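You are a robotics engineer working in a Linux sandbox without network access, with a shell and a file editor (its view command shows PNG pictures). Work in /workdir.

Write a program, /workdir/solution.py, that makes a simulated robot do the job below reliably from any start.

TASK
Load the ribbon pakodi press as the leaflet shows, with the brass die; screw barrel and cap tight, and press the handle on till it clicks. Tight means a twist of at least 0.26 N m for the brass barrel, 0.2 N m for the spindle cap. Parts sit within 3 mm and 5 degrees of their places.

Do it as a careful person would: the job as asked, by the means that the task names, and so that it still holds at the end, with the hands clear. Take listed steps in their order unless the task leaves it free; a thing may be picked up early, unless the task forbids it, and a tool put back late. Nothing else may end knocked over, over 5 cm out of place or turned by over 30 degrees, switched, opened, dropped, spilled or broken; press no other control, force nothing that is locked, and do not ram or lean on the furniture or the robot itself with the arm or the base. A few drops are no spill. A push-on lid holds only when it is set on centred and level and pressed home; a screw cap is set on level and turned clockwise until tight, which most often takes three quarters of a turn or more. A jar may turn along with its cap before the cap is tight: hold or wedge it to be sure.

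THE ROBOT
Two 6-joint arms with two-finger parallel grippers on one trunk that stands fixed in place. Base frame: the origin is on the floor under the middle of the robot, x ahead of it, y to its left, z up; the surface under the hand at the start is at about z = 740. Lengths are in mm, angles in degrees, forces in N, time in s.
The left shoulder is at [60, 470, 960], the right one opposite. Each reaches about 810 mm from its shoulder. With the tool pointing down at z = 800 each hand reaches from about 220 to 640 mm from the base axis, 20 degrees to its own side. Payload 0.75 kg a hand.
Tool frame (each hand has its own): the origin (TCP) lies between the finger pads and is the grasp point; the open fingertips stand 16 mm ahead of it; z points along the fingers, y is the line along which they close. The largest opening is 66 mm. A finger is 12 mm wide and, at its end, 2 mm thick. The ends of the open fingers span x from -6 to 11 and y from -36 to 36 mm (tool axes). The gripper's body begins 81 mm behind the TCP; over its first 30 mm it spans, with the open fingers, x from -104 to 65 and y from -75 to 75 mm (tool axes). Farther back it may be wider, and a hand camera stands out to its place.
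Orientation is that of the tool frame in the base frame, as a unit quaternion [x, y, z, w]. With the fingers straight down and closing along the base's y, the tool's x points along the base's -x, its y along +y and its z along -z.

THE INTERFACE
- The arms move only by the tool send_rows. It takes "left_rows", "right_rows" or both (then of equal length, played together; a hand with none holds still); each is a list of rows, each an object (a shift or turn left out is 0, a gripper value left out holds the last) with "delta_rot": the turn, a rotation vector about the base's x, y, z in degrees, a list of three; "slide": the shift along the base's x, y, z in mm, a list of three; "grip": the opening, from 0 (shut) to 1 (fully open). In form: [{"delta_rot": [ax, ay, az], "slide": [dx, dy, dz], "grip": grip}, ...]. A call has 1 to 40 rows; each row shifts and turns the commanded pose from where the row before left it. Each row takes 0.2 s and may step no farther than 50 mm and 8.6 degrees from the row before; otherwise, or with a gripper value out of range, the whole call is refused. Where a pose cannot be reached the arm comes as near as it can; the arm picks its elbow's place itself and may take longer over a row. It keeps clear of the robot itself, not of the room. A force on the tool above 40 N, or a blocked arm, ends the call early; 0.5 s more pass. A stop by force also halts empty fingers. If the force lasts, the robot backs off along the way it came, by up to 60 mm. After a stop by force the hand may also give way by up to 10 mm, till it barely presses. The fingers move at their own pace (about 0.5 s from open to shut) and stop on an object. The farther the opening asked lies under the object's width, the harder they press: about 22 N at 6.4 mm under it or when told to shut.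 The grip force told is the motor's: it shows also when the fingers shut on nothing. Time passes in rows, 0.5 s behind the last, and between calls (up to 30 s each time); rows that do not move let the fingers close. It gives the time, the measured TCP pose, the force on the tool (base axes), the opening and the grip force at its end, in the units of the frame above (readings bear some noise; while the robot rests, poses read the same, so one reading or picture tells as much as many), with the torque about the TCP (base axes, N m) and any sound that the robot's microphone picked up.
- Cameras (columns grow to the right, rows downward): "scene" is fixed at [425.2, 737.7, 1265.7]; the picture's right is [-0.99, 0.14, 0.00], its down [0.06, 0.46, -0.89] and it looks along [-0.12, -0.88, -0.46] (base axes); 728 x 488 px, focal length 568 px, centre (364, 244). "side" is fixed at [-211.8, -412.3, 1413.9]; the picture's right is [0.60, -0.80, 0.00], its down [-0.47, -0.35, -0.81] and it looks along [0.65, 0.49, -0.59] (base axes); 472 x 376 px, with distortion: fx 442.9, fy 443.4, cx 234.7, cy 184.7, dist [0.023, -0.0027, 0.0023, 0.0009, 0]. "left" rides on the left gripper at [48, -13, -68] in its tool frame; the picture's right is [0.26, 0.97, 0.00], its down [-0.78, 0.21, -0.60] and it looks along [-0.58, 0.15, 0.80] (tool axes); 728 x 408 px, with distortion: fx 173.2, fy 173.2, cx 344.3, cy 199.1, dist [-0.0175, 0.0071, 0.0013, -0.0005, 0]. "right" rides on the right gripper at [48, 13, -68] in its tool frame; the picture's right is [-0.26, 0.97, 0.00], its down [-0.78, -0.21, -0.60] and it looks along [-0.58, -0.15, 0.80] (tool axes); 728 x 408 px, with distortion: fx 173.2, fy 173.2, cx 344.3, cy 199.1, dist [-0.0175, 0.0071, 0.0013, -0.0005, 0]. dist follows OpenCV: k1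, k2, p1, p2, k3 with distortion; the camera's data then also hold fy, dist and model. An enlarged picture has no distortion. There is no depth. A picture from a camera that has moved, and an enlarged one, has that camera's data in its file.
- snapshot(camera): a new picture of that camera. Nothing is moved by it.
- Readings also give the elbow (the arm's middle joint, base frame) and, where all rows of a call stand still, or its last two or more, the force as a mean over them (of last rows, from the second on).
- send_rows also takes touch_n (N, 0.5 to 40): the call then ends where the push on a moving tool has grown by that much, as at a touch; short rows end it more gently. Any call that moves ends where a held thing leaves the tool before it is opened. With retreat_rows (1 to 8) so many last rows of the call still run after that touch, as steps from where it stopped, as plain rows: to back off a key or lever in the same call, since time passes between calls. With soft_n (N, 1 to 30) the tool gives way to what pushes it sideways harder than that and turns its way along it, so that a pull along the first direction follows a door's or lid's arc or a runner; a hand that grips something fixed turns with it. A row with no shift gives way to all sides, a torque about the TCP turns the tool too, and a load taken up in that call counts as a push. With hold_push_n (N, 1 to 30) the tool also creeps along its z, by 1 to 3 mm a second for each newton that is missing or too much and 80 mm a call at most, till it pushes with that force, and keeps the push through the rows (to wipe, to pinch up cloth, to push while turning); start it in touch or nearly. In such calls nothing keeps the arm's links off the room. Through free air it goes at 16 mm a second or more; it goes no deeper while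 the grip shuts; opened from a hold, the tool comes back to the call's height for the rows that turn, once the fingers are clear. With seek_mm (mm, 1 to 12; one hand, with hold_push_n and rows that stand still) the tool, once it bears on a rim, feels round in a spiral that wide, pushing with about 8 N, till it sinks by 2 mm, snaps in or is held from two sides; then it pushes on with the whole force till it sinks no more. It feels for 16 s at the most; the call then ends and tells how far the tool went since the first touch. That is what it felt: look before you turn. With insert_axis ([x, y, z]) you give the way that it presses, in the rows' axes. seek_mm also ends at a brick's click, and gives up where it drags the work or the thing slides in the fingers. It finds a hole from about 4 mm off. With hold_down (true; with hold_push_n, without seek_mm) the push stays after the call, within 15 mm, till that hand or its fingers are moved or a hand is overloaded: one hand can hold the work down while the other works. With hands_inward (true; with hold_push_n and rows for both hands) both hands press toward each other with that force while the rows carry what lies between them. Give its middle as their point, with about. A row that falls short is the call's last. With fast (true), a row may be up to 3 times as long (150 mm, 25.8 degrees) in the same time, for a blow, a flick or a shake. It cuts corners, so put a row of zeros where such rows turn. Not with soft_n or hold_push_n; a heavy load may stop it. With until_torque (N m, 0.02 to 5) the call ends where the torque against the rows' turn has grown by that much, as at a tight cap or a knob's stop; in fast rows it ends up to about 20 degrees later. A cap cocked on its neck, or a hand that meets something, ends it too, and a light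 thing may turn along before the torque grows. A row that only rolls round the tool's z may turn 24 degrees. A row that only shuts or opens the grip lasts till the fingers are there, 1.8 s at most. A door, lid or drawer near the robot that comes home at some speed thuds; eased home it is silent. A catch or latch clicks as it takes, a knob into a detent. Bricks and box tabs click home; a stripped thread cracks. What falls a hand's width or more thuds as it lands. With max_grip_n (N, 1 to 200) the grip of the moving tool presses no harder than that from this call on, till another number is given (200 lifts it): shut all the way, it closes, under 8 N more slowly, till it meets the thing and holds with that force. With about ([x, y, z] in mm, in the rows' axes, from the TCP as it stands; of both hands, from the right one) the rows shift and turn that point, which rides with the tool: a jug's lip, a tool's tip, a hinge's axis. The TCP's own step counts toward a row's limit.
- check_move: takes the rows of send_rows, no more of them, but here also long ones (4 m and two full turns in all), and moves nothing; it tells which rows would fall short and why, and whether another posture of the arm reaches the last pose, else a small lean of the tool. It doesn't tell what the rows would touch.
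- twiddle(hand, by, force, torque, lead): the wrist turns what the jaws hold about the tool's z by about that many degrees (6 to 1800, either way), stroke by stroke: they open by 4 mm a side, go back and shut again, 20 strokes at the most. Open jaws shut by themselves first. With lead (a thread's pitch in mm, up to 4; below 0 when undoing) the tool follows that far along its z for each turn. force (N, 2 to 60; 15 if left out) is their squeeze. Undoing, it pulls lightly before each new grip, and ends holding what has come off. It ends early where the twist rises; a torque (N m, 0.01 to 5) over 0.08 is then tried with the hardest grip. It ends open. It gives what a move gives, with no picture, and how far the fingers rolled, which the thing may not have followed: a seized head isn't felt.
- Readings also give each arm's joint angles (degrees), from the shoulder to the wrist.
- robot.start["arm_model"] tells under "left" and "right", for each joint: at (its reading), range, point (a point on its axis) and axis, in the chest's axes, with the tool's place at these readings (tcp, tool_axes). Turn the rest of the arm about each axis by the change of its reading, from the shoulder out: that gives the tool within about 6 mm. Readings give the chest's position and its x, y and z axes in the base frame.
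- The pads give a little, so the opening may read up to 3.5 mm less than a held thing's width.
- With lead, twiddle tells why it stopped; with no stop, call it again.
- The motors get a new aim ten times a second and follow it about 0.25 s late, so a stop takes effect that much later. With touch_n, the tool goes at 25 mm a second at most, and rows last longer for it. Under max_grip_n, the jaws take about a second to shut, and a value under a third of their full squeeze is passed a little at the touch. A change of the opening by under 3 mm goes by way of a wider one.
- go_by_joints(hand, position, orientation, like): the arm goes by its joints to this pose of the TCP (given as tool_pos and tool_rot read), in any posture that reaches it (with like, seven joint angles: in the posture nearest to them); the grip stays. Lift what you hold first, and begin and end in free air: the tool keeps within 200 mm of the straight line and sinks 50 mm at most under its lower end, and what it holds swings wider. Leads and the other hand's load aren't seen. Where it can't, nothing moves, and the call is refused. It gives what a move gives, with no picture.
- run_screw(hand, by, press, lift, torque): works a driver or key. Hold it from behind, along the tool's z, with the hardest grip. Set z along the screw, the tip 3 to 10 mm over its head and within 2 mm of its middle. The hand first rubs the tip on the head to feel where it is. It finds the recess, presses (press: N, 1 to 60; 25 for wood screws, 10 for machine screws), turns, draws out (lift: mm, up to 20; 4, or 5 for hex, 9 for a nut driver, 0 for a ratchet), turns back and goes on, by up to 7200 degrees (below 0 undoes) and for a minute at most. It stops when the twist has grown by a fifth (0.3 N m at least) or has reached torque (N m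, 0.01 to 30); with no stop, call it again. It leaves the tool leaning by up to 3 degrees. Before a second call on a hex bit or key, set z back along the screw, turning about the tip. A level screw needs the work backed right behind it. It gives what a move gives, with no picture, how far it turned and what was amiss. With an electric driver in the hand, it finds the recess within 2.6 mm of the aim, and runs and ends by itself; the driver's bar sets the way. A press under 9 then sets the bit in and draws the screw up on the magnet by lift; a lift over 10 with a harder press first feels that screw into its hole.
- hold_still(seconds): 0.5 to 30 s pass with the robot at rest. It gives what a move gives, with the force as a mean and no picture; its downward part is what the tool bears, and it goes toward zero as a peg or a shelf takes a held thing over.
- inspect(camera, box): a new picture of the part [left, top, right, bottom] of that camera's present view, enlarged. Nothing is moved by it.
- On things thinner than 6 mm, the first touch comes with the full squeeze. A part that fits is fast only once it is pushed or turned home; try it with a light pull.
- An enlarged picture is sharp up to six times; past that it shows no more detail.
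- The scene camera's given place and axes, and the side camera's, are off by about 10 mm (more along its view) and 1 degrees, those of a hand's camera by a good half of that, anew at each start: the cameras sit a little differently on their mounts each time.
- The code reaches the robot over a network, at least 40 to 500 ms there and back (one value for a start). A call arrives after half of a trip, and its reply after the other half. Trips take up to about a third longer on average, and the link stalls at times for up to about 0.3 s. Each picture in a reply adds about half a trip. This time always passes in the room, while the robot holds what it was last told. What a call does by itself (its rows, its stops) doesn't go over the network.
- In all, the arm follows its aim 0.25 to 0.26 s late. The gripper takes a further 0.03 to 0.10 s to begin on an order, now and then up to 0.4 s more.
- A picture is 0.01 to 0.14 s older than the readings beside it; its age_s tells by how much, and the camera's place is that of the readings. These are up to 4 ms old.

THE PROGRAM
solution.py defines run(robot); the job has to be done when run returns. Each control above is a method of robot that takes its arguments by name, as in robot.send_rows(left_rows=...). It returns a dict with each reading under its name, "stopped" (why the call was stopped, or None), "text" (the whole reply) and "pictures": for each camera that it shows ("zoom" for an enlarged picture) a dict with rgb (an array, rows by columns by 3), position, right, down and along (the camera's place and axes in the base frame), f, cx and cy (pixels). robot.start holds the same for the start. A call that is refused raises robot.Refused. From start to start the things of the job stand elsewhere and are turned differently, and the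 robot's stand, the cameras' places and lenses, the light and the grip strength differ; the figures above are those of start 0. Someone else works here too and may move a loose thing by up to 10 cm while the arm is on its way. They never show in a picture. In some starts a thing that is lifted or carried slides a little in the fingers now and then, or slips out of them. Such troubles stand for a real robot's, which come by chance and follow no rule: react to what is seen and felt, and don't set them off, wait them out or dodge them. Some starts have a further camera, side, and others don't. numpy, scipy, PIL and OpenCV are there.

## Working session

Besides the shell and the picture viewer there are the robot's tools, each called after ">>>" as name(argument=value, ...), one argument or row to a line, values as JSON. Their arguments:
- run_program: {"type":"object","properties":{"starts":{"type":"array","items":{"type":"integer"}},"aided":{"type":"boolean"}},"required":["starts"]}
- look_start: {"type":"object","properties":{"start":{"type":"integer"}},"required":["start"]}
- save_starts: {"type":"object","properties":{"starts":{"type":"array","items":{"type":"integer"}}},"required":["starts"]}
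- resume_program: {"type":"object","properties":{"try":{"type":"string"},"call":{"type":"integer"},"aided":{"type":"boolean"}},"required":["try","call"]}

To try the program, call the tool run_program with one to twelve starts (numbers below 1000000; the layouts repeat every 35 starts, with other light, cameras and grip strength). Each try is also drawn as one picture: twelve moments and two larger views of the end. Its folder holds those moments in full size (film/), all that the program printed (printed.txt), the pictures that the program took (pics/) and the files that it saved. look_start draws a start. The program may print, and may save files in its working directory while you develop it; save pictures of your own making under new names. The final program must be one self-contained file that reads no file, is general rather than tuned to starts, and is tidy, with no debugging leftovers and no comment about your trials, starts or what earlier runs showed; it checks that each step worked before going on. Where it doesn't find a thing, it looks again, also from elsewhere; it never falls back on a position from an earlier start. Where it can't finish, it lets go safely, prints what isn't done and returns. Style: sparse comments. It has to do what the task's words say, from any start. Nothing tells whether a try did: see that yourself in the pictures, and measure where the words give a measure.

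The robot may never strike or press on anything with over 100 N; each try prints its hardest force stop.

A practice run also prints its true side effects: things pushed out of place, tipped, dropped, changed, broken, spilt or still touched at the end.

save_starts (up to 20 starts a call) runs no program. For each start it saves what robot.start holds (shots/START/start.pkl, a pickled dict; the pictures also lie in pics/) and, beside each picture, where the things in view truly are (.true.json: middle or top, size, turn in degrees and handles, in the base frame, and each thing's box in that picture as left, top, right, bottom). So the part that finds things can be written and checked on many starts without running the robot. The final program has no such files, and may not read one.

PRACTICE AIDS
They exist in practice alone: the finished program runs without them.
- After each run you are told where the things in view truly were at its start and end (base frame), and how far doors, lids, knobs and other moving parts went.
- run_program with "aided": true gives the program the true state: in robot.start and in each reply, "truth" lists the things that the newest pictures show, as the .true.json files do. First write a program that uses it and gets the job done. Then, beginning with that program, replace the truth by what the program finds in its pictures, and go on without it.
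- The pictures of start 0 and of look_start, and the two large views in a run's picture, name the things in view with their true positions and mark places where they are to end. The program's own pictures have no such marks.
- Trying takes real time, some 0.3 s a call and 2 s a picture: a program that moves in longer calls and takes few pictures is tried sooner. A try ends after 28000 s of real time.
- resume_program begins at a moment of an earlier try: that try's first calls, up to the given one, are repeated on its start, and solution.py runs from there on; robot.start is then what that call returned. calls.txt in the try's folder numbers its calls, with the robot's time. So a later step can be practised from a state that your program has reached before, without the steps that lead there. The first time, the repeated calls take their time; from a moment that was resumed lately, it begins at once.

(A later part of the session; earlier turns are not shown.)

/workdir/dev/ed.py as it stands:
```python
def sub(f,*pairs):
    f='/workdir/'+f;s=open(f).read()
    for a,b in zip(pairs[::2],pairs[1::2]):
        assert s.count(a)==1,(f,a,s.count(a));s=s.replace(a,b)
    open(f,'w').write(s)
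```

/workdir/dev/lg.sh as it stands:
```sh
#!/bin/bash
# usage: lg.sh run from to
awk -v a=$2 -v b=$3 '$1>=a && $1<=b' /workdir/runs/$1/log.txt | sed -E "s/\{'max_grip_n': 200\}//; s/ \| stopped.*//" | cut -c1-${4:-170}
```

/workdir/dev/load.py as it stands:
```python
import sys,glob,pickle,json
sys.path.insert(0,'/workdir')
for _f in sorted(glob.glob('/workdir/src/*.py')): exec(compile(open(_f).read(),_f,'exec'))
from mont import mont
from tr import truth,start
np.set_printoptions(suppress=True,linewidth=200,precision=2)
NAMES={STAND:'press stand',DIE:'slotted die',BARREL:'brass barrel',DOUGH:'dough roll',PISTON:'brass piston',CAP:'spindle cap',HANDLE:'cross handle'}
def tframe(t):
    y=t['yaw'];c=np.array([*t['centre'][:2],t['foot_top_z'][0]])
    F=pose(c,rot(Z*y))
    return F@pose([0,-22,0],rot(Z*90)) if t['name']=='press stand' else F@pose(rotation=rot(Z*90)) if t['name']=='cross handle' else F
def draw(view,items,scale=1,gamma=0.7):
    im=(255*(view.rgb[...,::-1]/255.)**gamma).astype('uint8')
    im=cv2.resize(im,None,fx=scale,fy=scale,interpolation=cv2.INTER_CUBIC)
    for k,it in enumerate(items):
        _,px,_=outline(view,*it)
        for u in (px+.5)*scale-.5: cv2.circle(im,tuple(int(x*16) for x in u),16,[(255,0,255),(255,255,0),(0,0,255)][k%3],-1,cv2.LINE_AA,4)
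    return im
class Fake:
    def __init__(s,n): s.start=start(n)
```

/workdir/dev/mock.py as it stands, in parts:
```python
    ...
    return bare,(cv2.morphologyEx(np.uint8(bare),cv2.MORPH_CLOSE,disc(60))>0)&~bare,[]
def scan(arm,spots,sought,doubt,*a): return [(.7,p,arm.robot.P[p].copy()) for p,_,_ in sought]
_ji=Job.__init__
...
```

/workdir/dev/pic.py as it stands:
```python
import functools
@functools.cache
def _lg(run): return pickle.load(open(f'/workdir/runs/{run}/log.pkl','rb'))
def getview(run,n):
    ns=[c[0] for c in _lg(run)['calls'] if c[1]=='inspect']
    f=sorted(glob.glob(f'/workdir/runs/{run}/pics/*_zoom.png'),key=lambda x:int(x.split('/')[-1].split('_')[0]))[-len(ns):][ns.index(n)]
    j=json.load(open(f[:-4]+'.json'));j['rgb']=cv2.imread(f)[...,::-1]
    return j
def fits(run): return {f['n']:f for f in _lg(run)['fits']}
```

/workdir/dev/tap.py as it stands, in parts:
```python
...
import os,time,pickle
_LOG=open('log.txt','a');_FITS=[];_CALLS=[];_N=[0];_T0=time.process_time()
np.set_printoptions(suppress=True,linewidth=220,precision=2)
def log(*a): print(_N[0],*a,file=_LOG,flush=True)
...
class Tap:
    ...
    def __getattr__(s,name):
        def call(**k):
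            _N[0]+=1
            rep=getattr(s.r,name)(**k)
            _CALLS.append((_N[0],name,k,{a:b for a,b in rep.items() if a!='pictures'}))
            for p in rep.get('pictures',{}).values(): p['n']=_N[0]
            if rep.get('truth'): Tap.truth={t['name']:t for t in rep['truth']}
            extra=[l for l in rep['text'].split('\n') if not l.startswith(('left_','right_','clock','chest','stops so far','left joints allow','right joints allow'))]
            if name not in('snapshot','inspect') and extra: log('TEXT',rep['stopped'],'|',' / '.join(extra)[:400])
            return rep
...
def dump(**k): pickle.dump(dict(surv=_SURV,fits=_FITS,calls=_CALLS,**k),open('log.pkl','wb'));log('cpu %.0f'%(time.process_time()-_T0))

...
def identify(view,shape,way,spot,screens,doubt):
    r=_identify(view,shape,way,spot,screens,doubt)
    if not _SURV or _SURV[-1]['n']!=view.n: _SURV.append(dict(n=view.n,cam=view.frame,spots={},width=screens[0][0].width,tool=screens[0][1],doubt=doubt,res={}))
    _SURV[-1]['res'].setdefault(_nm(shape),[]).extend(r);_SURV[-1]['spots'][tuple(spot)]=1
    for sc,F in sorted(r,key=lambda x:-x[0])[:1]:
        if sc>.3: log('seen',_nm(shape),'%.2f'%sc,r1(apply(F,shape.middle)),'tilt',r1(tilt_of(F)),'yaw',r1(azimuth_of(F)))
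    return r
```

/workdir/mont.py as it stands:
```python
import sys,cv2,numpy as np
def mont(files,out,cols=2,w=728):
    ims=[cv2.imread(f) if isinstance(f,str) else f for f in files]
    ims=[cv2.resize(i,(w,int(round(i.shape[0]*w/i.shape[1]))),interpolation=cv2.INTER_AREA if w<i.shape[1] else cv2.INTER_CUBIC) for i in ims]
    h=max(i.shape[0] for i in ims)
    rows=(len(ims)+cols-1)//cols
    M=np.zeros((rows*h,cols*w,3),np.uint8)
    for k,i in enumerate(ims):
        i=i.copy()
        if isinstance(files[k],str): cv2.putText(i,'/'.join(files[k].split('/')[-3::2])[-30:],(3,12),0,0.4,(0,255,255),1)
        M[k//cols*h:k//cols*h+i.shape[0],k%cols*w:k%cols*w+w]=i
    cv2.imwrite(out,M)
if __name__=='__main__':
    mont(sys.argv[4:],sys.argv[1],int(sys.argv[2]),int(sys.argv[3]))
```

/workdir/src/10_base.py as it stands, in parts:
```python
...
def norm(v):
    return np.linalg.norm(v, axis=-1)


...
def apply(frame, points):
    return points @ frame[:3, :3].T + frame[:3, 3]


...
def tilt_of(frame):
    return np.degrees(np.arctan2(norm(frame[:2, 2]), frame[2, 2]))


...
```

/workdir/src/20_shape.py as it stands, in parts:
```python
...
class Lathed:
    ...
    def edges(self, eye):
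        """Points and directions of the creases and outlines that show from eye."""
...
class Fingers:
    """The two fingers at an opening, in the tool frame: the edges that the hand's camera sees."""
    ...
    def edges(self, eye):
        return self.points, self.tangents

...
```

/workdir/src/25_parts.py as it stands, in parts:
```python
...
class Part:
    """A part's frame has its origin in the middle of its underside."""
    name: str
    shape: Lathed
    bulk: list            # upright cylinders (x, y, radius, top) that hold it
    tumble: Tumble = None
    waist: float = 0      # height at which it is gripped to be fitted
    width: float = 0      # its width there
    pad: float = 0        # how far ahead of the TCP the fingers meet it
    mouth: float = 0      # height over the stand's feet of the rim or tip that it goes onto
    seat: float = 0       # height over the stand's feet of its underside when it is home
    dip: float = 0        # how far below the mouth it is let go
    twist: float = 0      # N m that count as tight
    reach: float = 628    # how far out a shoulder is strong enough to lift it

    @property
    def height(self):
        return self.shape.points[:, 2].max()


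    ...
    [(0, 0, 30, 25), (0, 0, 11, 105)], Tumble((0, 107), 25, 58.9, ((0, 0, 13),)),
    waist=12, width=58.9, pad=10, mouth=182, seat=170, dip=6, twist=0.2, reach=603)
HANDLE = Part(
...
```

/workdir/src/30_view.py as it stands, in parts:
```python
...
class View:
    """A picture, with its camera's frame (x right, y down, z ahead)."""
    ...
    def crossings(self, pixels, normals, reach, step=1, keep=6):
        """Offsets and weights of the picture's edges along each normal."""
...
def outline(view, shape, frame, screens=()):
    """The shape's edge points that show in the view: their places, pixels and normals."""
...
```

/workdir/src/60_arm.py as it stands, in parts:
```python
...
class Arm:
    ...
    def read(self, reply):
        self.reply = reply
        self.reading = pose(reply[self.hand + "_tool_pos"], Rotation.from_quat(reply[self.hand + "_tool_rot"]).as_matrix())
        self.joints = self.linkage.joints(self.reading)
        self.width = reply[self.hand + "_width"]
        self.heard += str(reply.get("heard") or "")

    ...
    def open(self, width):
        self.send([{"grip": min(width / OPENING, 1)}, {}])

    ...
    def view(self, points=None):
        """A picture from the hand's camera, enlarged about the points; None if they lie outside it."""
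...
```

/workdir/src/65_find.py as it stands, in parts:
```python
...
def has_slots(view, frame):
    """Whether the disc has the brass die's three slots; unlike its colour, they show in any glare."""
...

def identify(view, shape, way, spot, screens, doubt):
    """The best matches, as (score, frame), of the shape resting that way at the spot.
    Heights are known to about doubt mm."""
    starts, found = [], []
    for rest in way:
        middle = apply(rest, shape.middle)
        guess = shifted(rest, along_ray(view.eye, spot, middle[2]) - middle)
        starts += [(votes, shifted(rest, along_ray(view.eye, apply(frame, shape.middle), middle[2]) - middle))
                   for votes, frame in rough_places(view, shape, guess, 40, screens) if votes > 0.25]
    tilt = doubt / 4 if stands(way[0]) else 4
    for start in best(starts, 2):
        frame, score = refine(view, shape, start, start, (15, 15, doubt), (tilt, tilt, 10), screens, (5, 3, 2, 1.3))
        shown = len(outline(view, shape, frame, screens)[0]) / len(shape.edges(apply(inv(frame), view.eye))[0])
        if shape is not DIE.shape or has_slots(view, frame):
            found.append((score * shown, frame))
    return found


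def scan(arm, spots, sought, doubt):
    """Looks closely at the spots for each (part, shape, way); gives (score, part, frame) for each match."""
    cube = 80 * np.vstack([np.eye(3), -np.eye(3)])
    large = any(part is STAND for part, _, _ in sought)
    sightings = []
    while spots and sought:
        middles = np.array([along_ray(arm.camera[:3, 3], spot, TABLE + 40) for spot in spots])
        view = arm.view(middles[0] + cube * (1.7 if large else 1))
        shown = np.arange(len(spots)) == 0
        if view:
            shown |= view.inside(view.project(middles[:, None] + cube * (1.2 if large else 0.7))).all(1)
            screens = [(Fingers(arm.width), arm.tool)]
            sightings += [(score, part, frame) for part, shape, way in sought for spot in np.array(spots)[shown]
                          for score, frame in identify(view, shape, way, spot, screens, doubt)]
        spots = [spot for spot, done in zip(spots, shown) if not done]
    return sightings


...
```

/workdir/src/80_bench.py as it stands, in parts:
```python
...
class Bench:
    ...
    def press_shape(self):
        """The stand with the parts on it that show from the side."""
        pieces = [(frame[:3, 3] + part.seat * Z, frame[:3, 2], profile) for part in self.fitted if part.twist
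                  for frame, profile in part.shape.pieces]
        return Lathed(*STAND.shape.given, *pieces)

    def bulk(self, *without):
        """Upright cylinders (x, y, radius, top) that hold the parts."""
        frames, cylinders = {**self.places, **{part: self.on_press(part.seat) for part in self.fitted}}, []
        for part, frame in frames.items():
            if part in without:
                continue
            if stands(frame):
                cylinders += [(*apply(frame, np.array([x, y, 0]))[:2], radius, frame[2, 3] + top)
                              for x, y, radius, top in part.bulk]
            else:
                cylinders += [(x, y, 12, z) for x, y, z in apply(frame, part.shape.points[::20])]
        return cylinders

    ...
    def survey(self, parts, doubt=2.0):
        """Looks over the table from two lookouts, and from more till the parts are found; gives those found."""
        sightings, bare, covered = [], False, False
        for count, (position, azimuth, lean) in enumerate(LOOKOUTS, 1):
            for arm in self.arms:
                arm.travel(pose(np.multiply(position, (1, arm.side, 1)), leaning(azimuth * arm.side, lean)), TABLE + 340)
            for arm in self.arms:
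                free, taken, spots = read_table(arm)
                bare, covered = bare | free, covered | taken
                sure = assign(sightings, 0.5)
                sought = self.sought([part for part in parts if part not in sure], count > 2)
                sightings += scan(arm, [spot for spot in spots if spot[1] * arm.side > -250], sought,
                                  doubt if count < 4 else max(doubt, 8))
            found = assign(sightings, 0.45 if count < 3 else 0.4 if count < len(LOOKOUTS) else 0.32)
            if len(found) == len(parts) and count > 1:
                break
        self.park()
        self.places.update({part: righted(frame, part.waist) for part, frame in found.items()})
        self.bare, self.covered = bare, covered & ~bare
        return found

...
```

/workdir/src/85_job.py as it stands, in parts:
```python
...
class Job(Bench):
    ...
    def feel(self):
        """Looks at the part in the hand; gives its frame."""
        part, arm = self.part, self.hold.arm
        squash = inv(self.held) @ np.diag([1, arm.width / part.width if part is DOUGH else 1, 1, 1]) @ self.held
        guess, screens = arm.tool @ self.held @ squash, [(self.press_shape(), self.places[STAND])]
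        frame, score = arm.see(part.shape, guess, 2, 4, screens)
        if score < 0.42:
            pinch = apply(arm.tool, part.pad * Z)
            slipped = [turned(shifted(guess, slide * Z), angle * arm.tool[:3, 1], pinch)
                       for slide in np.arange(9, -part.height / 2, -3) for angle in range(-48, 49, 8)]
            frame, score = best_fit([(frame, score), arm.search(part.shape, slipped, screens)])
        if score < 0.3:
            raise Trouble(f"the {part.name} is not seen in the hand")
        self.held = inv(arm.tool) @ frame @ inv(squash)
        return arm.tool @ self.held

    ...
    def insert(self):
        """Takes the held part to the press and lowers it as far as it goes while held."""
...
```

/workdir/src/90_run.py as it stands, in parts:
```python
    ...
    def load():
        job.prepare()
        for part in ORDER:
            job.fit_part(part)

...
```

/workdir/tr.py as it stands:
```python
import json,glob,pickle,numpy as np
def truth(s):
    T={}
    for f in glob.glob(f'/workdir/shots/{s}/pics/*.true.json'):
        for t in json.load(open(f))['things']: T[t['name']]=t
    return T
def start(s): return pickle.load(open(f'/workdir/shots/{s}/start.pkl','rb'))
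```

View /tmp/a.jpg

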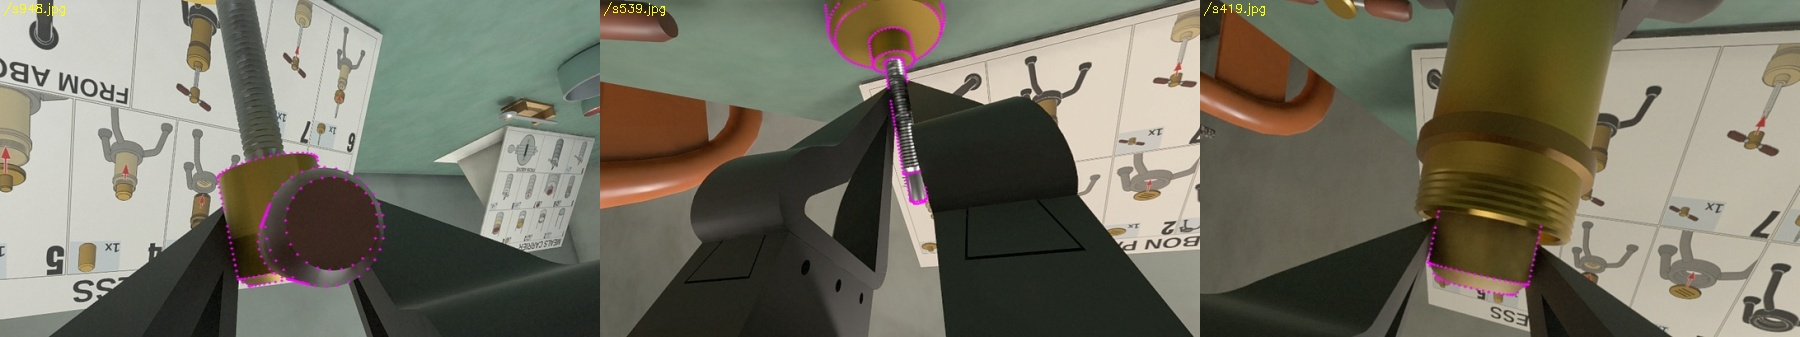

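```bash
cd /workdir && sed -i 's|np.arange(9, -part.height / 2, -3)|np.arange(9, -0.6 * part.height, -3)|' src/85_job.py && OMP_NUM_THREADS=1 python3 dev/mock.py > /tmp/m.txt 2>&1; grep -E "\(|/[1-9]|0\.[6-9]|\| .|Err" /tmp/m.txt | cut -c1-200 | tail -40
```

```text
 2 6 t763 l45/0.3 r40/0.1 l50/0.2 r40/0.1 r40/0.2 r35/0.7 | 
 8 6 t812 l45/0.2 l30/0.4 (rel>-0) r45/0.2 l50/0.2 r40/0.2 r40/0.2 r45/0.5 | pts 36oll
 9 6 t870 l35/0.1 l40/0.0 l40/0.0 l20/0.2 r30/0.7 (cap>-0) l40/0.2 r0/0.5 (dle>0) l40/0.2 | 
13 6 t765 l30/0.1 l40/0.0 l40/0.0 r40/0.1 r35/0.2 r0/0.5 (dle>0) r40/0.1 | 
14 6 t788 l40/0.3 l50/0.7 l50/0.2 r45/0.2 r45/0.6 r50/0.3 | vis 38dle
16 6 t766 l35/0.4 l40/0.1 l40/0.1 r40/0.1 r30/0.3 r15/0.5 (dle>-0) r40/0.1 | 
18 6 t740 l40/0.2 l50/0.6 l50/0.1 r40/0.1 r40/0.2 r40/0.1 | 
22 6 t875 l40/0.1 l40/0.1 l40/0.0 r30/0.6 (ton>0) l40/0.1 r30/1.0 (cap>0) l40/0.2 l45/0.9 | 
23 6 t820 l40/0.1 l40/0.1 r40/0.0 r40/0.1 r40/0.2 r0/0.5 (dle>0) r40/0.1 | 
24 6 t773 l25/0.2 l40/0.0 l40/0.0 r40/0.1 l40/0.2 r15/0.6 (dle>-0) r40/0.1 | 
26 6 t773 l45/0.2 l30/0.4 (rel>-0) r40/0.2 r40/0.0 r40/0.1 r30/0.2 r40/0.1 | 
27 6 t818 l35/0.1 l40/0.1 l40/0.0 r40/0.1 r40/1.4 r0/0.5 (dle>0) r40/0.2 | clear 5cap
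28 6 t763 l30/0.1 l40/0.0 l40/0.0 l40/0.1 l40/0.3 r33/0.9 (dle>22) l30/0.2 | 
29 6 t736 l40/0.1 l45/0.2 l40/0.1 r40/0.1 r35/0.2 r0/0.5 (dle>-0) r40/0.2 | 
30 6 t751 r35/0.3 l30/0.3 (rel>0) r40/0.0 l54/0.3 r35/0.1 r35/0.2 r40/0.1 | hands 34-
32 6 t800 l40/0.1 l40/0.1 l40/0.0 r40/0.1 r40/0.2 r0/0.5 (dle>-0) r40/0.1 | 
34 6 t927 l30/1.3 (die>15) r30/0.4 l30/0.5 (rel>-0) r40/0.2 l30/0.5 (oll>-0) r40/0.1 r40/0.1 r40/0.3 r45/0.5 | 
```

```bash
cd /workdir && sed -i 's|reach: float = 628  |reach: float = 700  |; s|reach=603|reach=610|' src/25_parts.py; for n in $(grep TROUBLE runs/022_start177/log.txt | cut -d' ' -f1); do dev/lg.sh 022_start177 $((n-5)) $n 170; dev/lg.sh 022_start177 $n $((n+100)) 170 | grep -E "seen brass|direct"; done;  dev/lg.sh 022_start183 478 660 190 | grep -E "^48[0-3]|##|piston"
```

```text
136 fit brass die 0.80 at 322.0 248.4 766.4 d -0.0 -0.0 0.1 tilt 0.5 -0.3 yaw 0.1
137 l t135 n4 p 326.3 253.2 780.0 az -124.9 err 1.0 0.1 0.9 / 0.0 0.1 0.0 F -3 0 3 M -0.05 0.17 -0.07 w 66.0 0.1 
138 l t136 n2 p 325.2 252.7 778.1 az -125.0 err -0.0 -0.3 -1.0 / -0.0 0.0 -0.1 F 2 0 2 M -0.09 0.15 -0.09 w 66.0 0.1 
139 fit brass die 0.72 at 322.1 248.3 766.4 d 0.1 -0.1 -0.0 tilt 0.5 -0.3 yaw 0.3
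140 l t137 n2 p 325.0 252.6 777.9 az -124.9 err -0.2 -0.1 -0.2 / -0.0 0.2 0.1 F -1 0 6 M 0.02 -0.13 0.02 w 47.3 33.3 
141 TEXT stopped in row 7 (left hand): the held thing left the tool; the commanded pose is now the measured one
141 l t140 n7 p 324.8 252.8 827.8 az -125.2 err -0.5 0.1 -0.3 / 0.1 0.4 -0.2 F -2 0 -0 M 0.02 -0.11 0.09 w 0.0 25.8 
141 ## TROUBLE in pick the left arm was stopped: stopped in row 7 (left hand): the held thing left the tool; the commanded pose is now the measured one
180 seen brass die 0.48 326.0 250.5 749.3 tilt 0.4 yaw -0.0
180 seen brass die 0.47 326.0 250.5 749.3 tilt 0.4 yaw 0.0
180 seen brass die 0.48 326.0 250.5 749.3 tilt 0.4 yaw 0.0
180 seen brass die 0.56 322.1 250.5 763.1 tilt 0.2 yaw -0.0
180 seen brass die 0.56 322.1 250.5 763.2 tilt 0.2 yaw 0.0
180 seen brass die 0.56 322.1 250.5 763.2 tilt 0.2 yaw 0.0
183 seen brass die 0.47 325.4 250.8 749.3 tilt 0.4 yaw 0.1
183 seen brass die 0.53 321.4 250.7 763.7 tilt 0.2 yaw 0.1
185 seen brass die 0.53 325.6 250.9 748.4 tilt 0.4 yaw 0.2
185 seen brass die 0.57 321.7 251.0 762.5 tilt 0.3 yaw 0.1
225 ## direct_way [brass die] -> <left lean 40 side 0 cam -0.6 az -115 w 49 cost 0.27> 
233 l t212 n2 p 322.9 252.6 802.2 az -115.2 err -0.1 -0.1 0.2 / 0.1 -0.1 -0.2 F 4 -1 -4 M 0.03 -0.08 0.02 w 57.9 0.1 
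234 l t213 n4 p 325.0 253.1 781.8 az -114.9 err 1.2 0.4 2.2 / -0.1 0.0 0.0 F -3 1 3 M -0.11 0.14 -0.12 w 57.9 0.1 
235 l t214 n2 p 323.9 252.9 779.8 az -114.7 err 0.1 0.2 0.2 / -0.1 -0.0 0.2 F 1 -1 2 M -0.06 0.16 -0.02 w 57.9 0.1 
236 fit brass die 0.72 at 321.7 248.3 766.6 d -0.1 -0.1 0.1 tilt 0.7 -0.2 yaw 0.1
237 l t216 n2 p 323.6 253.0 779.6 az -114.7 err -0.3 0.1 -0.2 / -0.1 -0.0 0.2 F 1 -0 4 M 0.03 0.01 -0.01 w 47.2 32.9 
238 TEXT stopped in row 7 (left hand): the held thing left the tool; the commanded pose is now the measured one
238 l t219 n7 p 322.9 253.3 829.1 az -114.9 err -1.1 0.4 -0.7 / 0.3 -0.0 0.1 F -1 0 0 M 0.00 -0.08 0.15 w 0.0 24.1 
238 ## TROUBLE in pick the left arm was stopped: stopped in row 7 (left hand): the held thing left the tool; the commanded pose is now the measured one
278 seen brass die 0.47 322.6 252.7 749.4 tilt 0.4 yaw 0.0
278 seen brass die 0.47 322.6 252.7 749.4 tilt 0.4 yaw 0.0
278 seen brass die 0.57 318.8 252.7 763.3 tilt 0.2 yaw 0.0
278 seen brass die 0.57 318.8 252.7 763.3 tilt 0.2 yaw 0.0
282 seen brass die 0.50 322.4 253.0 748.8 tilt 0.4 yaw 0.0
282 seen brass die 0.58 318.6 253.0 763.0 tilt 0.2 yaw -0.0
325 ## direct_way [brass die] -> <left lean 40 side 0 cam -0.6 az -115 w 49 cost 0.27> 
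478 fit piston 0.75 at 645.2 -291.5 738.8 d -0.2 0.3 0.3 tilt -0.1 0.0 yaw 0.2
480 r t607 n2 p 642.9 -294.1 767.6 az 50.5 err 0.0 0.3 -0.6 / 0.1 -0.2 0.3 F 8 2 -6 M -0.03 -0.06 0.02 w 36.0 0.1 
481 fit piston 0.67 at 645.4 -291.6 739.1 d 0.2 -0.1 0.3 tilt -0.0 0.0 yaw 0.0
482 r t609 n2 p 642.8 -293.8 768.1 az 50.3 err -0.0 0.2 0.5 / 0.3 -0.2 0.2 F 7 1 -0 M -0.04 0.01 0.07 w 13.0 33.4 
483 TEXT stopped in row 7 (right hand): the held thing left the tool; the commanded pose is now the measured one
483 r t611 n7 p 642.0 -294.8 815.5 az 49.9 err -0.9 -0.7 -2.2 / 0.3 0.1 -0.3 F -0 0 -0 M -0.09 -0.03 -0.02 w 0.0 26.3 
483 ## TROUBLE in pick the right arm was stopped: stopped in row 7 (right hand): the held thing left the tool; the commanded pose is now the measured one
520 ## survey [[stand] 2.00] -> [stand] {'stand': '564 -21 737', 'iston': '645 -292 739', 'e cap': '499 -276 738', 'andle': '389 -232 738'}
538 seen piston 0.39 680.0 -59.2 756.7 tilt 136.2 yaw 169.3
549 seen piston 0.31 698.9 7.3 756.5 tilt 125.8 yaw 171.5
551 seen piston 0.62 641.0 -298.2 745.8 tilt 0.2 yaw 0.1
551 seen piston 0.34 634.2 -296.6 755.7 tilt 113.6 yaw -9.7
551 seen piston 0.40 627.4 -295.1 755.7 tilt 176.5 yaw 0.1
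553 seen piston 0.36 682.1 -80.3 756.1 tilt 129.1 yaw 168.2
554 seen piston 0.32 421.6 86.6 755.7 tilt 126.7 yaw -86.2
559 seen piston 0.38 700.0 6.9 756.3 tilt 130.9 yaw 167.8
563 ## survey [[piston spindle cap handle]] -> [piston spindle cap handle] {'stand': '564 -21 737', 'iston': '641 -298 738', 'e cap': '501 -275 739', 'andle': '388 -234 739'}
563 ## recover [] -> None 
563 ## direct_way [piston] -> <right lean 40 side 0 cam -0.6 az 50 w 14 cost 0.18> 
567 fit piston 0.06 at 638.0 -317.0 731.1 d -3.1 -18.8 -7.2 tilt 1.0 0.6 yaw -0.0
567 ## TROUBLE in pick the piston is not where it was
605 ## survey [[stand] 2.00] -> [stand] {'stand': '565 -21 737', 'iston': '641 -298 738', 'e cap': '501 -275 739', 'andle': '388 -234 739'}
623 seen piston 0.40 683.7 -52.1 756.6 tilt 136.8 yaw 169.3
623 seen piston 0.31 682.1 -51.6 756.9 tilt 133.1 yaw 169.9
625 seen piston 0.39 680.7 -58.7 756.7 tilt 136.5 yaw 168.0
634 seen piston 0.37 703.4 10.7 756.1 tilt 131.4 yaw 167.4
636 seen piston 0.62 625.4 -379.9 746.4 tilt 0.1 yaw -0.0
636 seen piston 0.44 611.9 -373.0 757.3 tilt 177.2 yaw -0.4
638 seen piston 0.32 422.0 88.1 755.5 tilt 127.1 yaw -86.1
639 seen piston 0.37 683.5 -82.6 756.1 tilt 131.3 yaw 167.8
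643 seen piston 0.42 701.0 9.6 756.4 tilt 129.9 yaw 168.6
649 ## survey [[piston spindle cap handle]] -> [piston spindle cap handle] {'stand': '565 -21 737', 'iston': '625 -380 739', 'e cap': '501 -276 739', 'andle': '388 -232 738'}
649 ## recover [] -> None 
649 ## direct_way [piston] -> <right lean 40 side 0 cam -0.6 az -50 w 14 cost 0.22> 
653 fit piston 0.67 at 629.4 -375.9 739.3 d 4.0 4.0 0.4 tilt 0.3 0.0 yaw 0.1
655 fit piston 0.64 at 629.1 -376.2 739.2 d -0.3 -0.2 -0.1 tilt 0.2 0.2 yaw 0.0
659 fit piston 0.62 at 629.5 -375.8 739.1 d 0.3 0.5 -0.1 tilt 0.1 0.1 yaw 0.3
```

```bash
cd /workdir && cat > dev/seen.py <<'E'
exec(open('/workdir/dev/load.py').read());exec(open('/workdir/dev/pic.py').read())
run=sys.argv[1];part=next(p for p in ORDER if sys.argv[2] in p.name);fs=[]
for s in _lg(run)['surv']:
    if str(s['n']) in sys.argv[3:]:
        v=View(getview(run,s['n']),s['cam']);r=sorted(s['res'][part.name],key=lambda x:-x[0])[:1];print([round(x[0],2) for x in r])
        fs.append('/tmp/s%d.jpg'%s['n']);cv2.imwrite(fs[-1],draw(v,[(part.shape,F) for _,F in r]))
mont('/tmp/a.jpg',2,728,fs) if 0 else __import__('os').system('python3 /workdir/mont.py /tmp/a.jpg 2 728 '+' '.join(fs))
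E
python3 dev/seen.py 022_start183 piston 623 643 636 638
```

```text
[np.float64(0.4)]
[np.float64(0.62)]
[np.float64(0.32)]
[np.float64(0.42)]
```

View /tmp/a.jpg

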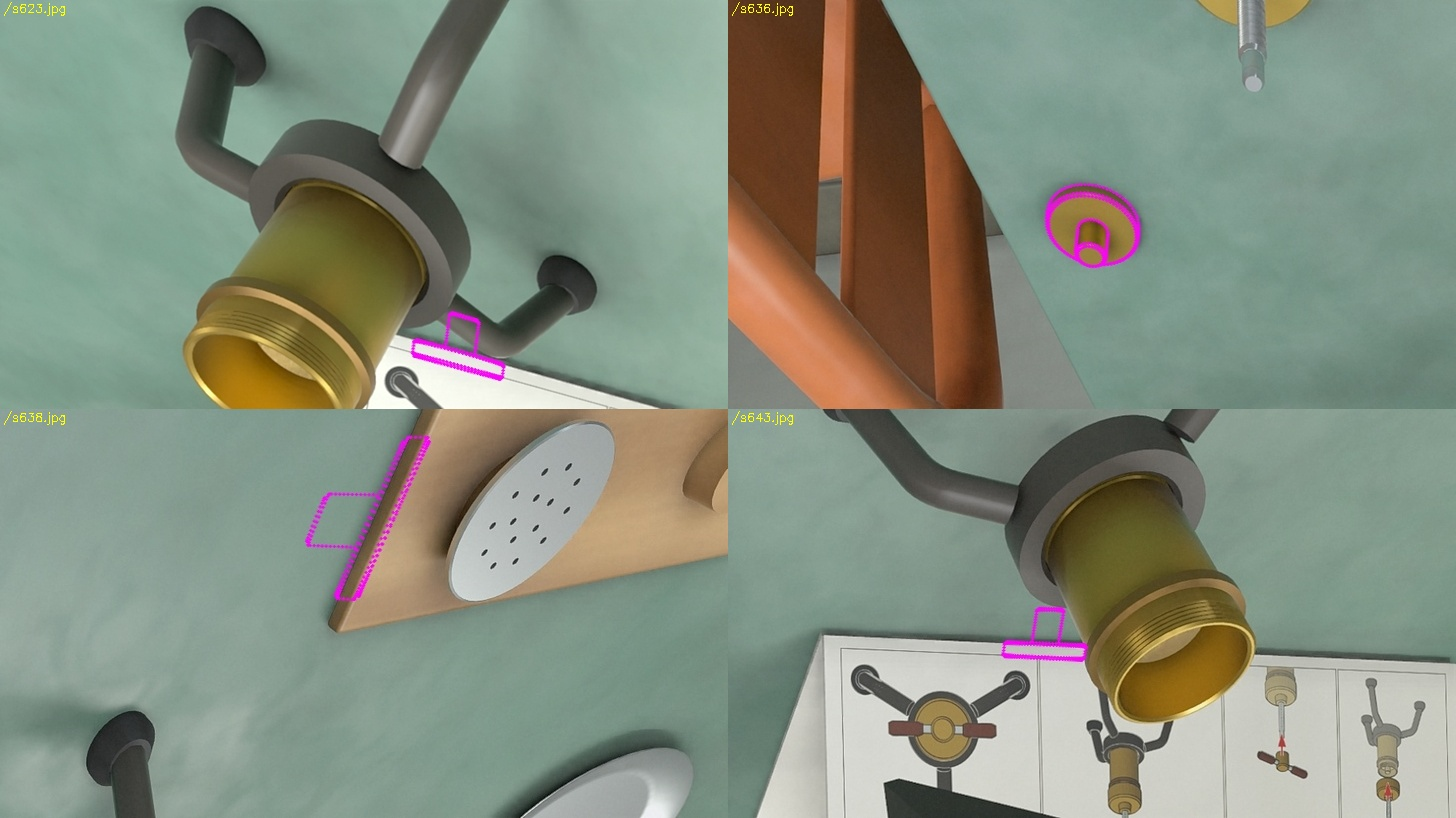

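```bash
cd /workdir && python3 - <<'E'
import sys;sys.path.insert(0,'dev')
from ed import sub
sub('src/65_find.py',"def identify(",'''def weakest_side(view, pixels, normals):
    """How well the edges match that face the worst way; a pair of mere lines scores nothing."""
    offsets, weights = view.crossings(pixels, normals, 3)
    facing = np.cos(np.arctan2(*normals.T)[:, None] - np.arange(6) * np.pi / 6) ** 4
    return ((weights * (abs(offsets) < 1.3)).max(1) @ facing / (facing.sum(0) + 1)).min()


def identify(''')
E
cat > dev/even.py <<'E'
exec(open('/workdir/dev/load.py').read());exec(open('/workdir/dev/pic.py').read())
rows=[]
for run in sys.argv[1:]:
    run=run.split('/')[-1]
    for s in _lg(run)['surv']:
        v=None
        for p in ORDER:
            for sc,F in sorted(s['res'].get(p.name,[]),key=lambda x:-x[0])[:1]:
                if sc>.3:
                    v=v or View(getview(run,s['n']),s['cam']);_,px,nr=outline(v,p.shape,F,[(Fingers(s['width']),s['tool'])])
                    rows.append((round(sc,2),round(weakest_side(v,px,nr),2),p.name[-6:],round(tilt_of(F)),run[-3:],s['n']))
R=np.array([r[:2] for r in rows])
for lo in np.arange(.3,.8,.05):
    m=(R[:,0]>=lo)&(R[:,0]<lo+.05)
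    if m.any(): print('%.2f'%lo,m.sum(),np.percentile(R[m,1],[0,10,50,90,100]))
print('; '.join(' '.join(map(str,r)) for r in sorted(rows) if .34<r[0]<.47))
E
python3 dev/even.py runs/022_start{183,171,177,170,162,168} runs/020*
```

```text
0.30 15 [0.   0.05 0.39 0.41 0.43]
0.35 8 [0.   0.01 0.07 0.39 0.4 ]
0.40 6 [0.03 0.08 0.29 0.44 0.47]
0.45 20 [0.31 0.32 0.4  0.54 0.68]
0.50 56 [0.36 0.38 0.53 0.65 0.69]
0.55 64 [0.39 0.44 0.62 0.74 0.8 ]
0.60 46 [0.41 0.42 0.67 0.71 0.84]
0.65 17 [0.66 0.68 0.76 0.79 0.81]
0.70 11 [0.74 0.76 0.79 0.82 0.83]
0.36 0.0 piston 129 183 553; 0.37 0.01 piston 131 183 639; 0.37 0.11 piston 131 183 634; 0.37 0.38 h roll 95 151 439; 0.38 0.12 piston 131 183 559; 0.38 0.4 le cap 0 171 106; 0.39 0.02 piston 136 183 538; 0.39 0.03 piston 137 183 625; 0.4 0.03 piston 137 183 623; 0.41 0.29 handle 0 149 733; 0.41 0.42 le cap 0 171 486; 0.42 0.13 piston 130 183 643; 0.43 0.47 handle 0 162 637; 0.44 0.29 handle 0 153 84; 0.45 0.31 handle 0 149 72; 0.45 0.32 handle 0 149 76; 0.45 0.34 handle 0 162 68; 0.45 0.36 handle 0 149 788; 0.46 0.32 handle 0 149 731; 0.46 0.37 handle 0 149 794
```

```bash
cd /workdir && python3 - <<'E'
import sys;sys.path.insert(0,'dev')
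from ed import sub
sub('src/65_find.py',"""        shown = len(outline(view, shape, frame, screens)[0]) / len(shape.edges(apply(inv(frame), view.eye))[0])
        if shape is not DIE.shape or has_slots(view, frame):
            found.append((score * shown, frame))
""","""        _, pixels, normals = outline(view, shape, frame, screens)
        score *= len(pixels) / len(shape.edges(apply(inv(frame), view.eye))[0])
        if score > 0.2 and (shape is not DIE.shape or has_slots(view, frame)):
            found.append((min(score, 2 * weakest_side(view, pixels, normals)), frame))
""","def scan(arm, spots, sought, doubt):","def scan(arm, spots, sought, doubt, screens=()):",
"    sightings = []\n    while spots","    sightings, screens = [], [*screens, (Fingers(arm.width), arm.tool)]\n    while spots",
"            screens = [(Fingers(arm.width), arm.tool)]\n","")
sub('src/80_bench.py',"doubt if count < 4 else max(doubt, 8))","doubt if count < 4 else max(doubt, 8), [] if STAND in parts else [self.press()])",
'''    def bulk(self''','''    def press(self):
        return self.press_shape(), self.places[STAND]

    def bulk(self''')
sub('src/85_job.py',"arm.tool @ self.held @ squash, [(self.press_shape(), self.places[STAND])]","arm.tool @ self.held @ squash, [self.press()]")
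E
cat > dev/sol_drop.py <<'E'
# fault injection for practising the recovery: each part is let fall once on its way to the press
exec(open('/workdir/dev/load.py').read()); exec(open('/workdir/dev/tap.py').read())
_armed=[0];_done=set();_ins=Job.insert;_snd=Arm.send
def _insert(s):
    _armed[0]=s.part not in _done;_done.add(s.part);_ins(s)
def _send3(s,rows,**k):
    if not _armed[0]: return _snd(s,rows,**k)
    _armed[0]=0;n=int(_rng.integers(1,max(2,int(.7*len(rows)))));rows=[dict(r) for r in rows[:n+3]];rows[n]['grip']=min(1,(s.width+14)/66)
    _snd(s,rows);_snd(s,[{'grip':0},{}]);s.command,s.goal,s.lead=s.reading,s.tool,np.zeros(6);s.reply['stopped']='TEST DROP row %d'%n;return False
Job.insert=_insert;Arm.send=_send3
_run=run
def run(robot):
    global _rng
    _rng=np.random.default_rng(int(abs(robot.start['left_tool_pos'][0]*10+robot.start['left_wrist_force'][0]*1000)))
    try: _run(Tap(robot))
    finally: dump()
E
cp dev/sol_drop.py solution.py; sed -i 's/^def scan(arm,spots,sought,doubt,\*a)/def scan(arm,spots,sought,doubt,*a)/' dev/mock.py; OMP_NUM_THREADS=1 python3 dev/mock.py 34 36 2>&1 | tail -5
```

```text
34 6 t867 l54/0.7 l30/0.5 (rel>0) r40/0.2 l30/0.5 (oll>-0) r40/0.1 r40/0.1 r40/0.3 r45/0.5 | 
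36 6 t772 [dough roll 90] l25/0.1 l40/0.0 l29/0.4 (oll>-0) l40/0.0 r35/0.1 r35/0.2 r10/0.4 | clear -12die
```

>>> run_program(
  starts=[175,180,181,186,187],
  aided=true,
)

```text
start 175: the program crashed; ended at 91 s after 88 calls; force stops 0; side effects: none; picture: runs/025_start175/film.png
truly, at the start (base frame, mm): press stand middle [456.0, -56.0, 791.0], turned 86.0 degrees; slotted die middle [317.0, 261.0, 768.0], turned -101.0 degrees; dough roll middle [265.0, 46.0, 773.0], turned 101.0 degrees; brass piston middle [302.0, -153.0, 753.0], turned -23.0 degrees; brass barrel middle [499.0, 125.0, 785.0], turned 45.0 degrees; spindle cap middle [500.0, -205.0, 792.0], turned 3.0 degrees; cross handle middle [380.0, -299.0, 753.0], turned 170.0 degrees; sev die middle [300.0, 177.0, 768.0], turned -101.0 degrees; die rest middle [309.0, 219.0, 753.0], turned -101.0 degrees; steel saucer middle [470.0, 260.0, 746.0], turned -90.0 degrees; leaflet middle [711.0, -145.0, 873.0], turned -105.0 degrees
truly, at the end (base frame, mm): press stand middle [456.0, -56.0, 791.0], turned 86.0 degrees; slotted die middle [317.0, 261.0, 768.0], turned -101.0 degrees; dough roll middle [265.0, 46.0, 773.0], turned 101.0 degrees; brass piston middle [302.0, -153.0, 753.0], turned -23.0 degrees; brass barrel middle [499.0, 125.0, 785.0], turned 45.0 degrees; spindle cap middle [500.0, -205.0, 792.0], turned 3.0 degrees; cross handle middle [380.0, -299.0, 753.0], turned 170.0 degrees; sev die middle [300.0, 177.0, 768.0], turned -101.0 degrees; die rest middle [309.0, 219.0, 753.0], turned -101.0 degrees
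Traceback (most recent call last):
  File "solution.py", line 15, in run
    try: _run(Tap(robot))
         ~~~~^^^^^^^^^^^^
  File "/workdir/src/90_run.py", line 11, in run
    step()
    ~~~~^^
  File "/workdir/src/90_run.py", line 5, in load
    job.prepare()
    ~~~~~~~~~~~^^
  File "/workdir/src/85_job.py", line 24, in prepare
    return self.find_parts()
           ~~~~~~~~~~~~~~~^^
  File "/workdir/src/80_bench.py", line 95, in find_parts
    for part in set(parts) - set(self.survey(parts)):
                                 ~~~~~~~~~~~^^^^^^^
  File "<string>", line 76, in g
  File "/workdir/src/80_bench.py", line 79, in survey
    sightings += scan(arm, [spot for spot in spots if spot[1] * arm.side > -250], sought,
                 ~~~~^^^^^^^^^^^^^^^^^^^^^^^^^^^^^^^^^^^^^^^^^^^^^^^^^^^^^^^^^^^^^^^^^^^^
  File "/workdir/src/65_find.py", line 98, in scan
    for score, frame in identify(view, shape, way, spot, screens, doubt)]
                        ~~~~~~~~^^^^^^^^^^^^^^^^^^^^^^^^^^^^^^^^^^^^^^^^
  File "<string>", line 91, in identify
AttributeError: 'Lathed' object has no attribute 'width'

start 180: the program crashed; ended at 104 s after 119 calls; force stops 0; side effects: none; picture: runs/025_start180/film.png
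truly, at the start (base frame, mm): press stand middle [535.0, -21.0, 791.0], turned -103.0 degrees; slotted die middle [358.0, 276.0, 768.0], turned -85.0 degrees; dough roll middle [475.0, 145.0, 773.0], turned -52.0 degrees; brass piston middle [365.0, -144.0, 753.0], turned -45.0 degrees; brass barrel middle [336.0, -14.0, 785.0], turned 172.0 degrees; spindle cap middle [467.0, -292.0, 792.0], turned -33.0 degrees; cross handle middle [377.0, -297.0, 753.0], turned 84.0 degrees; sev die middle [367.0, 190.0, 768.0], turned -85.0 degrees; die rest middle [362.0, 233.0, 753.0], turned -85.0 degrees
truly, at the end (base frame, mm): press stand middle [535.0, -21.0, 791.0], turned -103.0 degrees; slotted die middle [358.0, 276.0, 768.0], turned -85.0 degrees; dough roll middle [475.0, 145.0, 773.0], turned -52.0 degrees; brass piston middle [365.0, -144.0, 753.0], turned -45.0 degrees; brass barrel middle [336.0, -14.0, 785.0], turned 172.0 degrees; spindle cap middle [467.0, -292.0, 792.0], turned -33.0 degrees; cross handle middle [377.0, -297.0, 753.0], turned 84.0 degrees; sev die middle [367.0, 190.0, 768.0], turned -85.0 degrees; die rest middle [362.0, 233.0, 753.0], turned -85.0 degrees
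Traceback (most recent call last):
  File "solution.py", line 15, in run
    try: _run(Tap(robot))
         ~~~~^^^^^^^^^^^^
  File "/workdir/src/90_run.py", line 11, in run
    step()
    ~~~~^^
  File "/workdir/src/90_run.py", line 5, in load
    job.prepare()
    ~~~~~~~~~~~^^
  File "/workdir/src/85_job.py", line 24, in prepare
    return self.find_parts()
           ~~~~~~~~~~~~~~~^^
  File "/workdir/src/80_bench.py", line 95, in find_parts
    for part in set(parts) - set(self.survey(parts)):
                                 ~~~~~~~~~~~^^^^^^^
  File "<string>", line 76, in g
  File "/workdir/src/80_bench.py", line 79, in survey
    sightings += scan(arm, [spot for spot in spots if spot[1] * arm.side > -250], sought,
                 ~~~~^^^^^^^^^^^^^^^^^^^^^^^^^^^^^^^^^^^^^^^^^^^^^^^^^^^^^^^^^^^^^^^^^^^^
  File "/workdir/src/65_find.py", line 98, in scan
    for score, frame in identify(view, shape, way, spot, screens, doubt)]
                        ~~~~~~~~^^^^^^^^^^^^^^^^^^^^^^^^^^^^^^^^^^^^^^^^
  File "<string>", line 91, in identify
AttributeError: 'Lathed' object has no attribute 'width'

start 181: the program crashed; ended at 121 s after 99 calls; force stops 0; side effects: none; picture: runs/025_start181/film.png
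truly, at the start (base frame, mm): press stand middle [492.0, -32.0, 791.0], turned 177.0 degrees; slotted die middle [387.0, 207.0, 768.0], turned -82.0 degrees; dough roll middle [298.0, 12.0, 773.0], turned 20.0 degrees; brass piston middle [525.0, -300.0, 753.0], turned -95.0 degrees; brass barrel middle [508.0, 109.0, 785.0], turned 93.0 degrees; spindle cap middle [515.0, -189.0, 792.0], turned 99.0 degrees; cross handle middle [352.0, -193.0, 753.0], turned -158.0 degrees; sev die middle [399.0, 121.0, 768.0], turned -82.0 degrees; die rest middle [393.0, 164.0, 753.0], turned -82.0 degrees; steel saucer middle [520.0, 260.0, 746.0], turned -90.0 degrees; leaflet middle [730.0, -36.0, 873.0], turned -90.0 degrees
truly, at the end (base frame, mm): press stand middle [492.0, -32.0, 791.0], turned 177.0 degrees; slotted die middle [387.0, 207.0, 768.0], turned -82.0 degrees; dough roll middle [298.0, 12.0, 773.0], turned 20.0 degrees; brass piston middle [525.0, -300.0, 753.0], turned -95.0 degrees; brass barrel middle [508.0, 109.0, 785.0], turned 93.0 degrees; spindle cap middle [515.0, -189.0, 792.0], turned 99.0 degrees; cross handle middle [352.0, -193.0, 753.0], turned -158.0 degrees; sev die middle [399.0, 121.0, 768.0], turned -82.0 degrees; die rest middle [393.0, 164.0, 753.0], turned -82.0 degrees
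Traceback (most recent call last):
  File "solution.py", line 15, in run
    try: _run(Tap(robot))
         ~~~~^^^^^^^^^^^^
  File "/workdir/src/90_run.py", line 11, in run
    step()
    ~~~~^^
  File "/workdir/src/90_run.py", line 5, in load
    job.prepare()
    ~~~~~~~~~~~^^
  File "/workdir/src/85_job.py", line 24, in prepare
    return self.find_parts()
           ~~~~~~~~~~~~~~~^^
  File "/workdir/src/80_bench.py", line 95, in find_parts
    for part in set(parts) - set(self.survey(parts)):
                                 ~~~~~~~~~~~^^^^^^^
  File "<string>", line 76, in g
  File "/workdir/src/80_bench.py", line 79, in survey
    sightings += scan(arm, [spot for spot in spots if spot[1] * arm.side > -250], sought,
                 ~~~~^^^^^^^^^^^^^^^^^^^^^^^^^^^^^^^^^^^^^^^^^^^^^^^^^^^^^^^^^^^^^^^^^^^^
  File "/workdir/src/65_find.py", line 98, in scan
    for score, frame in identify(view, shape, way, spot, screens, doubt)]
                        ~~~~~~~~^^^^^^^^^^^^^^^^^^^^^^^^^^^^^^^^^^^^^^^^
  File "<string>", line 91, in identify
AttributeError: 'Lathed' object has no attribute 'width'

start 186: the program crashed; ended at 112 s after 68 calls; force stops 0; side effects: none; picture: runs/025_start186/film.png
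truly, at the start (base frame, mm): press stand middle [428.0, -103.0, 791.0], turned -153.0 degrees; slotted die middle [339.0, 213.0, 768.0], turned -70.0 degrees; dough roll middle [622.0, 279.0, 773.0], turned 94.0 degrees; brass piston middle [344.0, -451.0, 753.0], turned -92.0 degrees; brass barrel middle [568.0, 82.0, 785.0], turned 32.0 degrees; spindle cap middle [309.0, -330.0, 792.0], turned 2.0 degrees; cross handle middle [474.0, -334.0, 753.0], turned 158.0 degrees; dal tin middle [620.0, 750.0, 763.0], turned -90.0 degrees; sev die middle [368.0, 132.0, 768.0], turned -70.0 degrees; empty tin middle [660.0, 610.0, 763.0], turned -90.0 degrees
truly, at the end (base frame, mm): press stand middle [428.0, -103.0, 791.0], turned -153.0 degrees; slotted die middle [339.0, 213.0, 768.0], turned -70.0 degrees; dough roll middle [622.0, 279.0, 773.0], turned 94.0 degrees; brass piston middle [344.0, -451.0, 753.0], turned -92.0 degrees; brass barrel middle [568.0, 82.0, 785.0], turned 32.0 degrees; spindle cap middle [309.0, -330.0, 792.0], turned 2.0 degrees; cross handle middle [474.0, -334.0, 753.0], turned 158.0 degrees; sev die middle [368.0, 132.0, 768.0], turned -70.0 degrees; die rest middle [353.0, 172.0, 753.0], turned -70.0 degrees
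Traceback (most recent call last):
  File "solution.py", line 15, in run
    try: _run(Tap(robot))
         ~~~~^^^^^^^^^^^^
  File "/workdir/src/90_run.py", line 11, in run
    step()
    ~~~~^^
  File "/workdir/src/90_run.py", line 5, in load
    job.prepare()
    ~~~~~~~~~~~^^
  File "/workdir/src/85_job.py", line 24, in prepare
    return self.find_parts()
           ~~~~~~~~~~~~~~~^^
  File "/workdir/src/80_bench.py", line 95, in find_parts
    for part in set(parts) - set(self.survey(parts)):
                                 ~~~~~~~~~~~^^^^^^^
  File "<string>", line 76, in g
  File "/workdir/src/80_bench.py", line 79, in survey
    sightings += scan(arm, [spot for spot in spots if spot[1] * arm.side > -250], sought,
                 ~~~~^^^^^^^^^^^^^^^^^^^^^^^^^^^^^^^^^^^^^^^^^^^^^^^^^^^^^^^^^^^^^^^^^^^^
  File "/workdir/src/65_find.py", line 98, in scan
    for score, frame in identify(view, shape, way, spot, screens, doubt)]
                        ~~~~~~~~^^^^^^^^^^^^^^^^^^^^^^^^^^^^^^^^^^^^^^^^
  File "<string>", line 91, in identify
AttributeError: 'Lathed' object has no attribute 'width'

start 187: the program crashed; ended at 100 s after 113 calls; force stops 0; side effects: none; picture: runs/025_start187/film.png
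truly, at the start (base frame, mm): press stand middle [501.0, -43.0, 791.0], turned -17.0 degrees; slotted die middle [367.0, 217.0, 768.0], turned -104.0 degrees; dough roll middle [493.0, 106.0, 773.0], turned 69.0 degrees; brass piston middle [632.0, -224.0, 753.0], turned 64.0 degrees; brass barrel middle [635.0, 402.0, 785.0], turned -79.0 degrees; spindle cap middle [488.0, -234.0, 792.0], turned -107.0 degrees; cross handle middle [372.0, -275.0, 753.0], turned 127.0 degrees; sev die middle [346.0, 134.0, 768.0], turned -104.0 degrees; die rest middle [356.0, 175.0, 753.0], turned -104.0 degrees; steel saucer middle [520.0, 310.0, 746.0], turned -90.0 degrees
truly, at the end (base frame, mm): press stand middle [501.0, -43.0, 791.0], turned -17.0 degrees; slotted die middle [367.0, 217.0, 768.0], turned -104.0 degrees; dough roll middle [493.0, 106.0, 773.0], turned 69.0 degrees; brass piston middle [632.0, -224.0, 753.0], turned 64.0 degrees; brass barrel middle [635.0, 402.0, 785.0], turned -79.0 degrees; spindle cap middle [488.0, -234.0, 792.0], turned -107.0 degrees; cross handle middle [372.0, -275.0, 753.0], turned 127.0 degrees; sev die middle [346.0, 134.0, 768.0], turned -104.0 degrees; die rest middle [356.0, 175.0, 753.0], turned -104.0 degrees
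Traceback (most recent call last):
  File "solution.py", line 15, in run
    try: _run(Tap(robot))
         ~~~~^^^^^^^^^^^^
  File "/workdir/src/90_run.py", line 11, in run
    step()
    ~~~~^^
  File "/workdir/src/90_run.py", line 5, in load
    job.prepare()
    ~~~~~~~~~~~^^
  File "/workdir/src/85_job.py", line 24, in prepare
    return self.find_parts()
           ~~~~~~~~~~~~~~~^^
  File "/workdir/src/80_bench.py", line 95, in find_parts
    for part in set(parts) - set(self.survey(parts)):
                                 ~~~~~~~~~~~^^^^^^^
  File "<string>", line 76, in g
  File "/workdir/src/80_bench.py", line 79, in survey
    sightings += scan(arm, [spot for spot in spots if spot[1] * arm.side > -250], sought,
                 ~~~~^^^^^^^^^^^^^^^^^^^^^^^^^^^^^^^^^^^^^^^^^^^^^^^^^^^^^^^^^^^^^^^^^^^^
  File "/workdir/src/65_find.py", line 98, in scan
    for score, frame in identify(view, shape, way, spot, screens, doubt)]
                        ~~~~~~~~^^^^^^^^^^^^^^^^^^^^^^^^^^^^^^^^^^^^^^^^
  File "<string>", line 91, in identify
AttributeError: 'Lathed' object has no attribute 'width'
```

```bash
cd /workdir && sed -i 's/screens\[0\]\[0\].width,tool=screens\[0\]\[1\]/screens[-1][0].width,tool=screens[-1][1]/' dev/tap.py && python3 - <<'E'
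import sys;sys.path.insert(0,'dev')
from ed import sub
sub('dev/tap.py',"            if rep.get('truth'): Tap.truth={t['name']:t for t in rep['truth']}\n","""            for t in rep.get('truth') or []:
                if norm(np.subtract(_TR.setdefault(t['name'],t)['centre'],t['centre']))>8 and not any(rep.get(h+'_gripper_force',0)>2 for h in HANDS) and t['centre'][2]<800: log('## TRUE',t['name'],t['centre'],t.get('foot_top_z'));_TR[t['name']]=t
""","_LOG=open","_TR={};_LOG=open")
E
```

```text
(no output)
```

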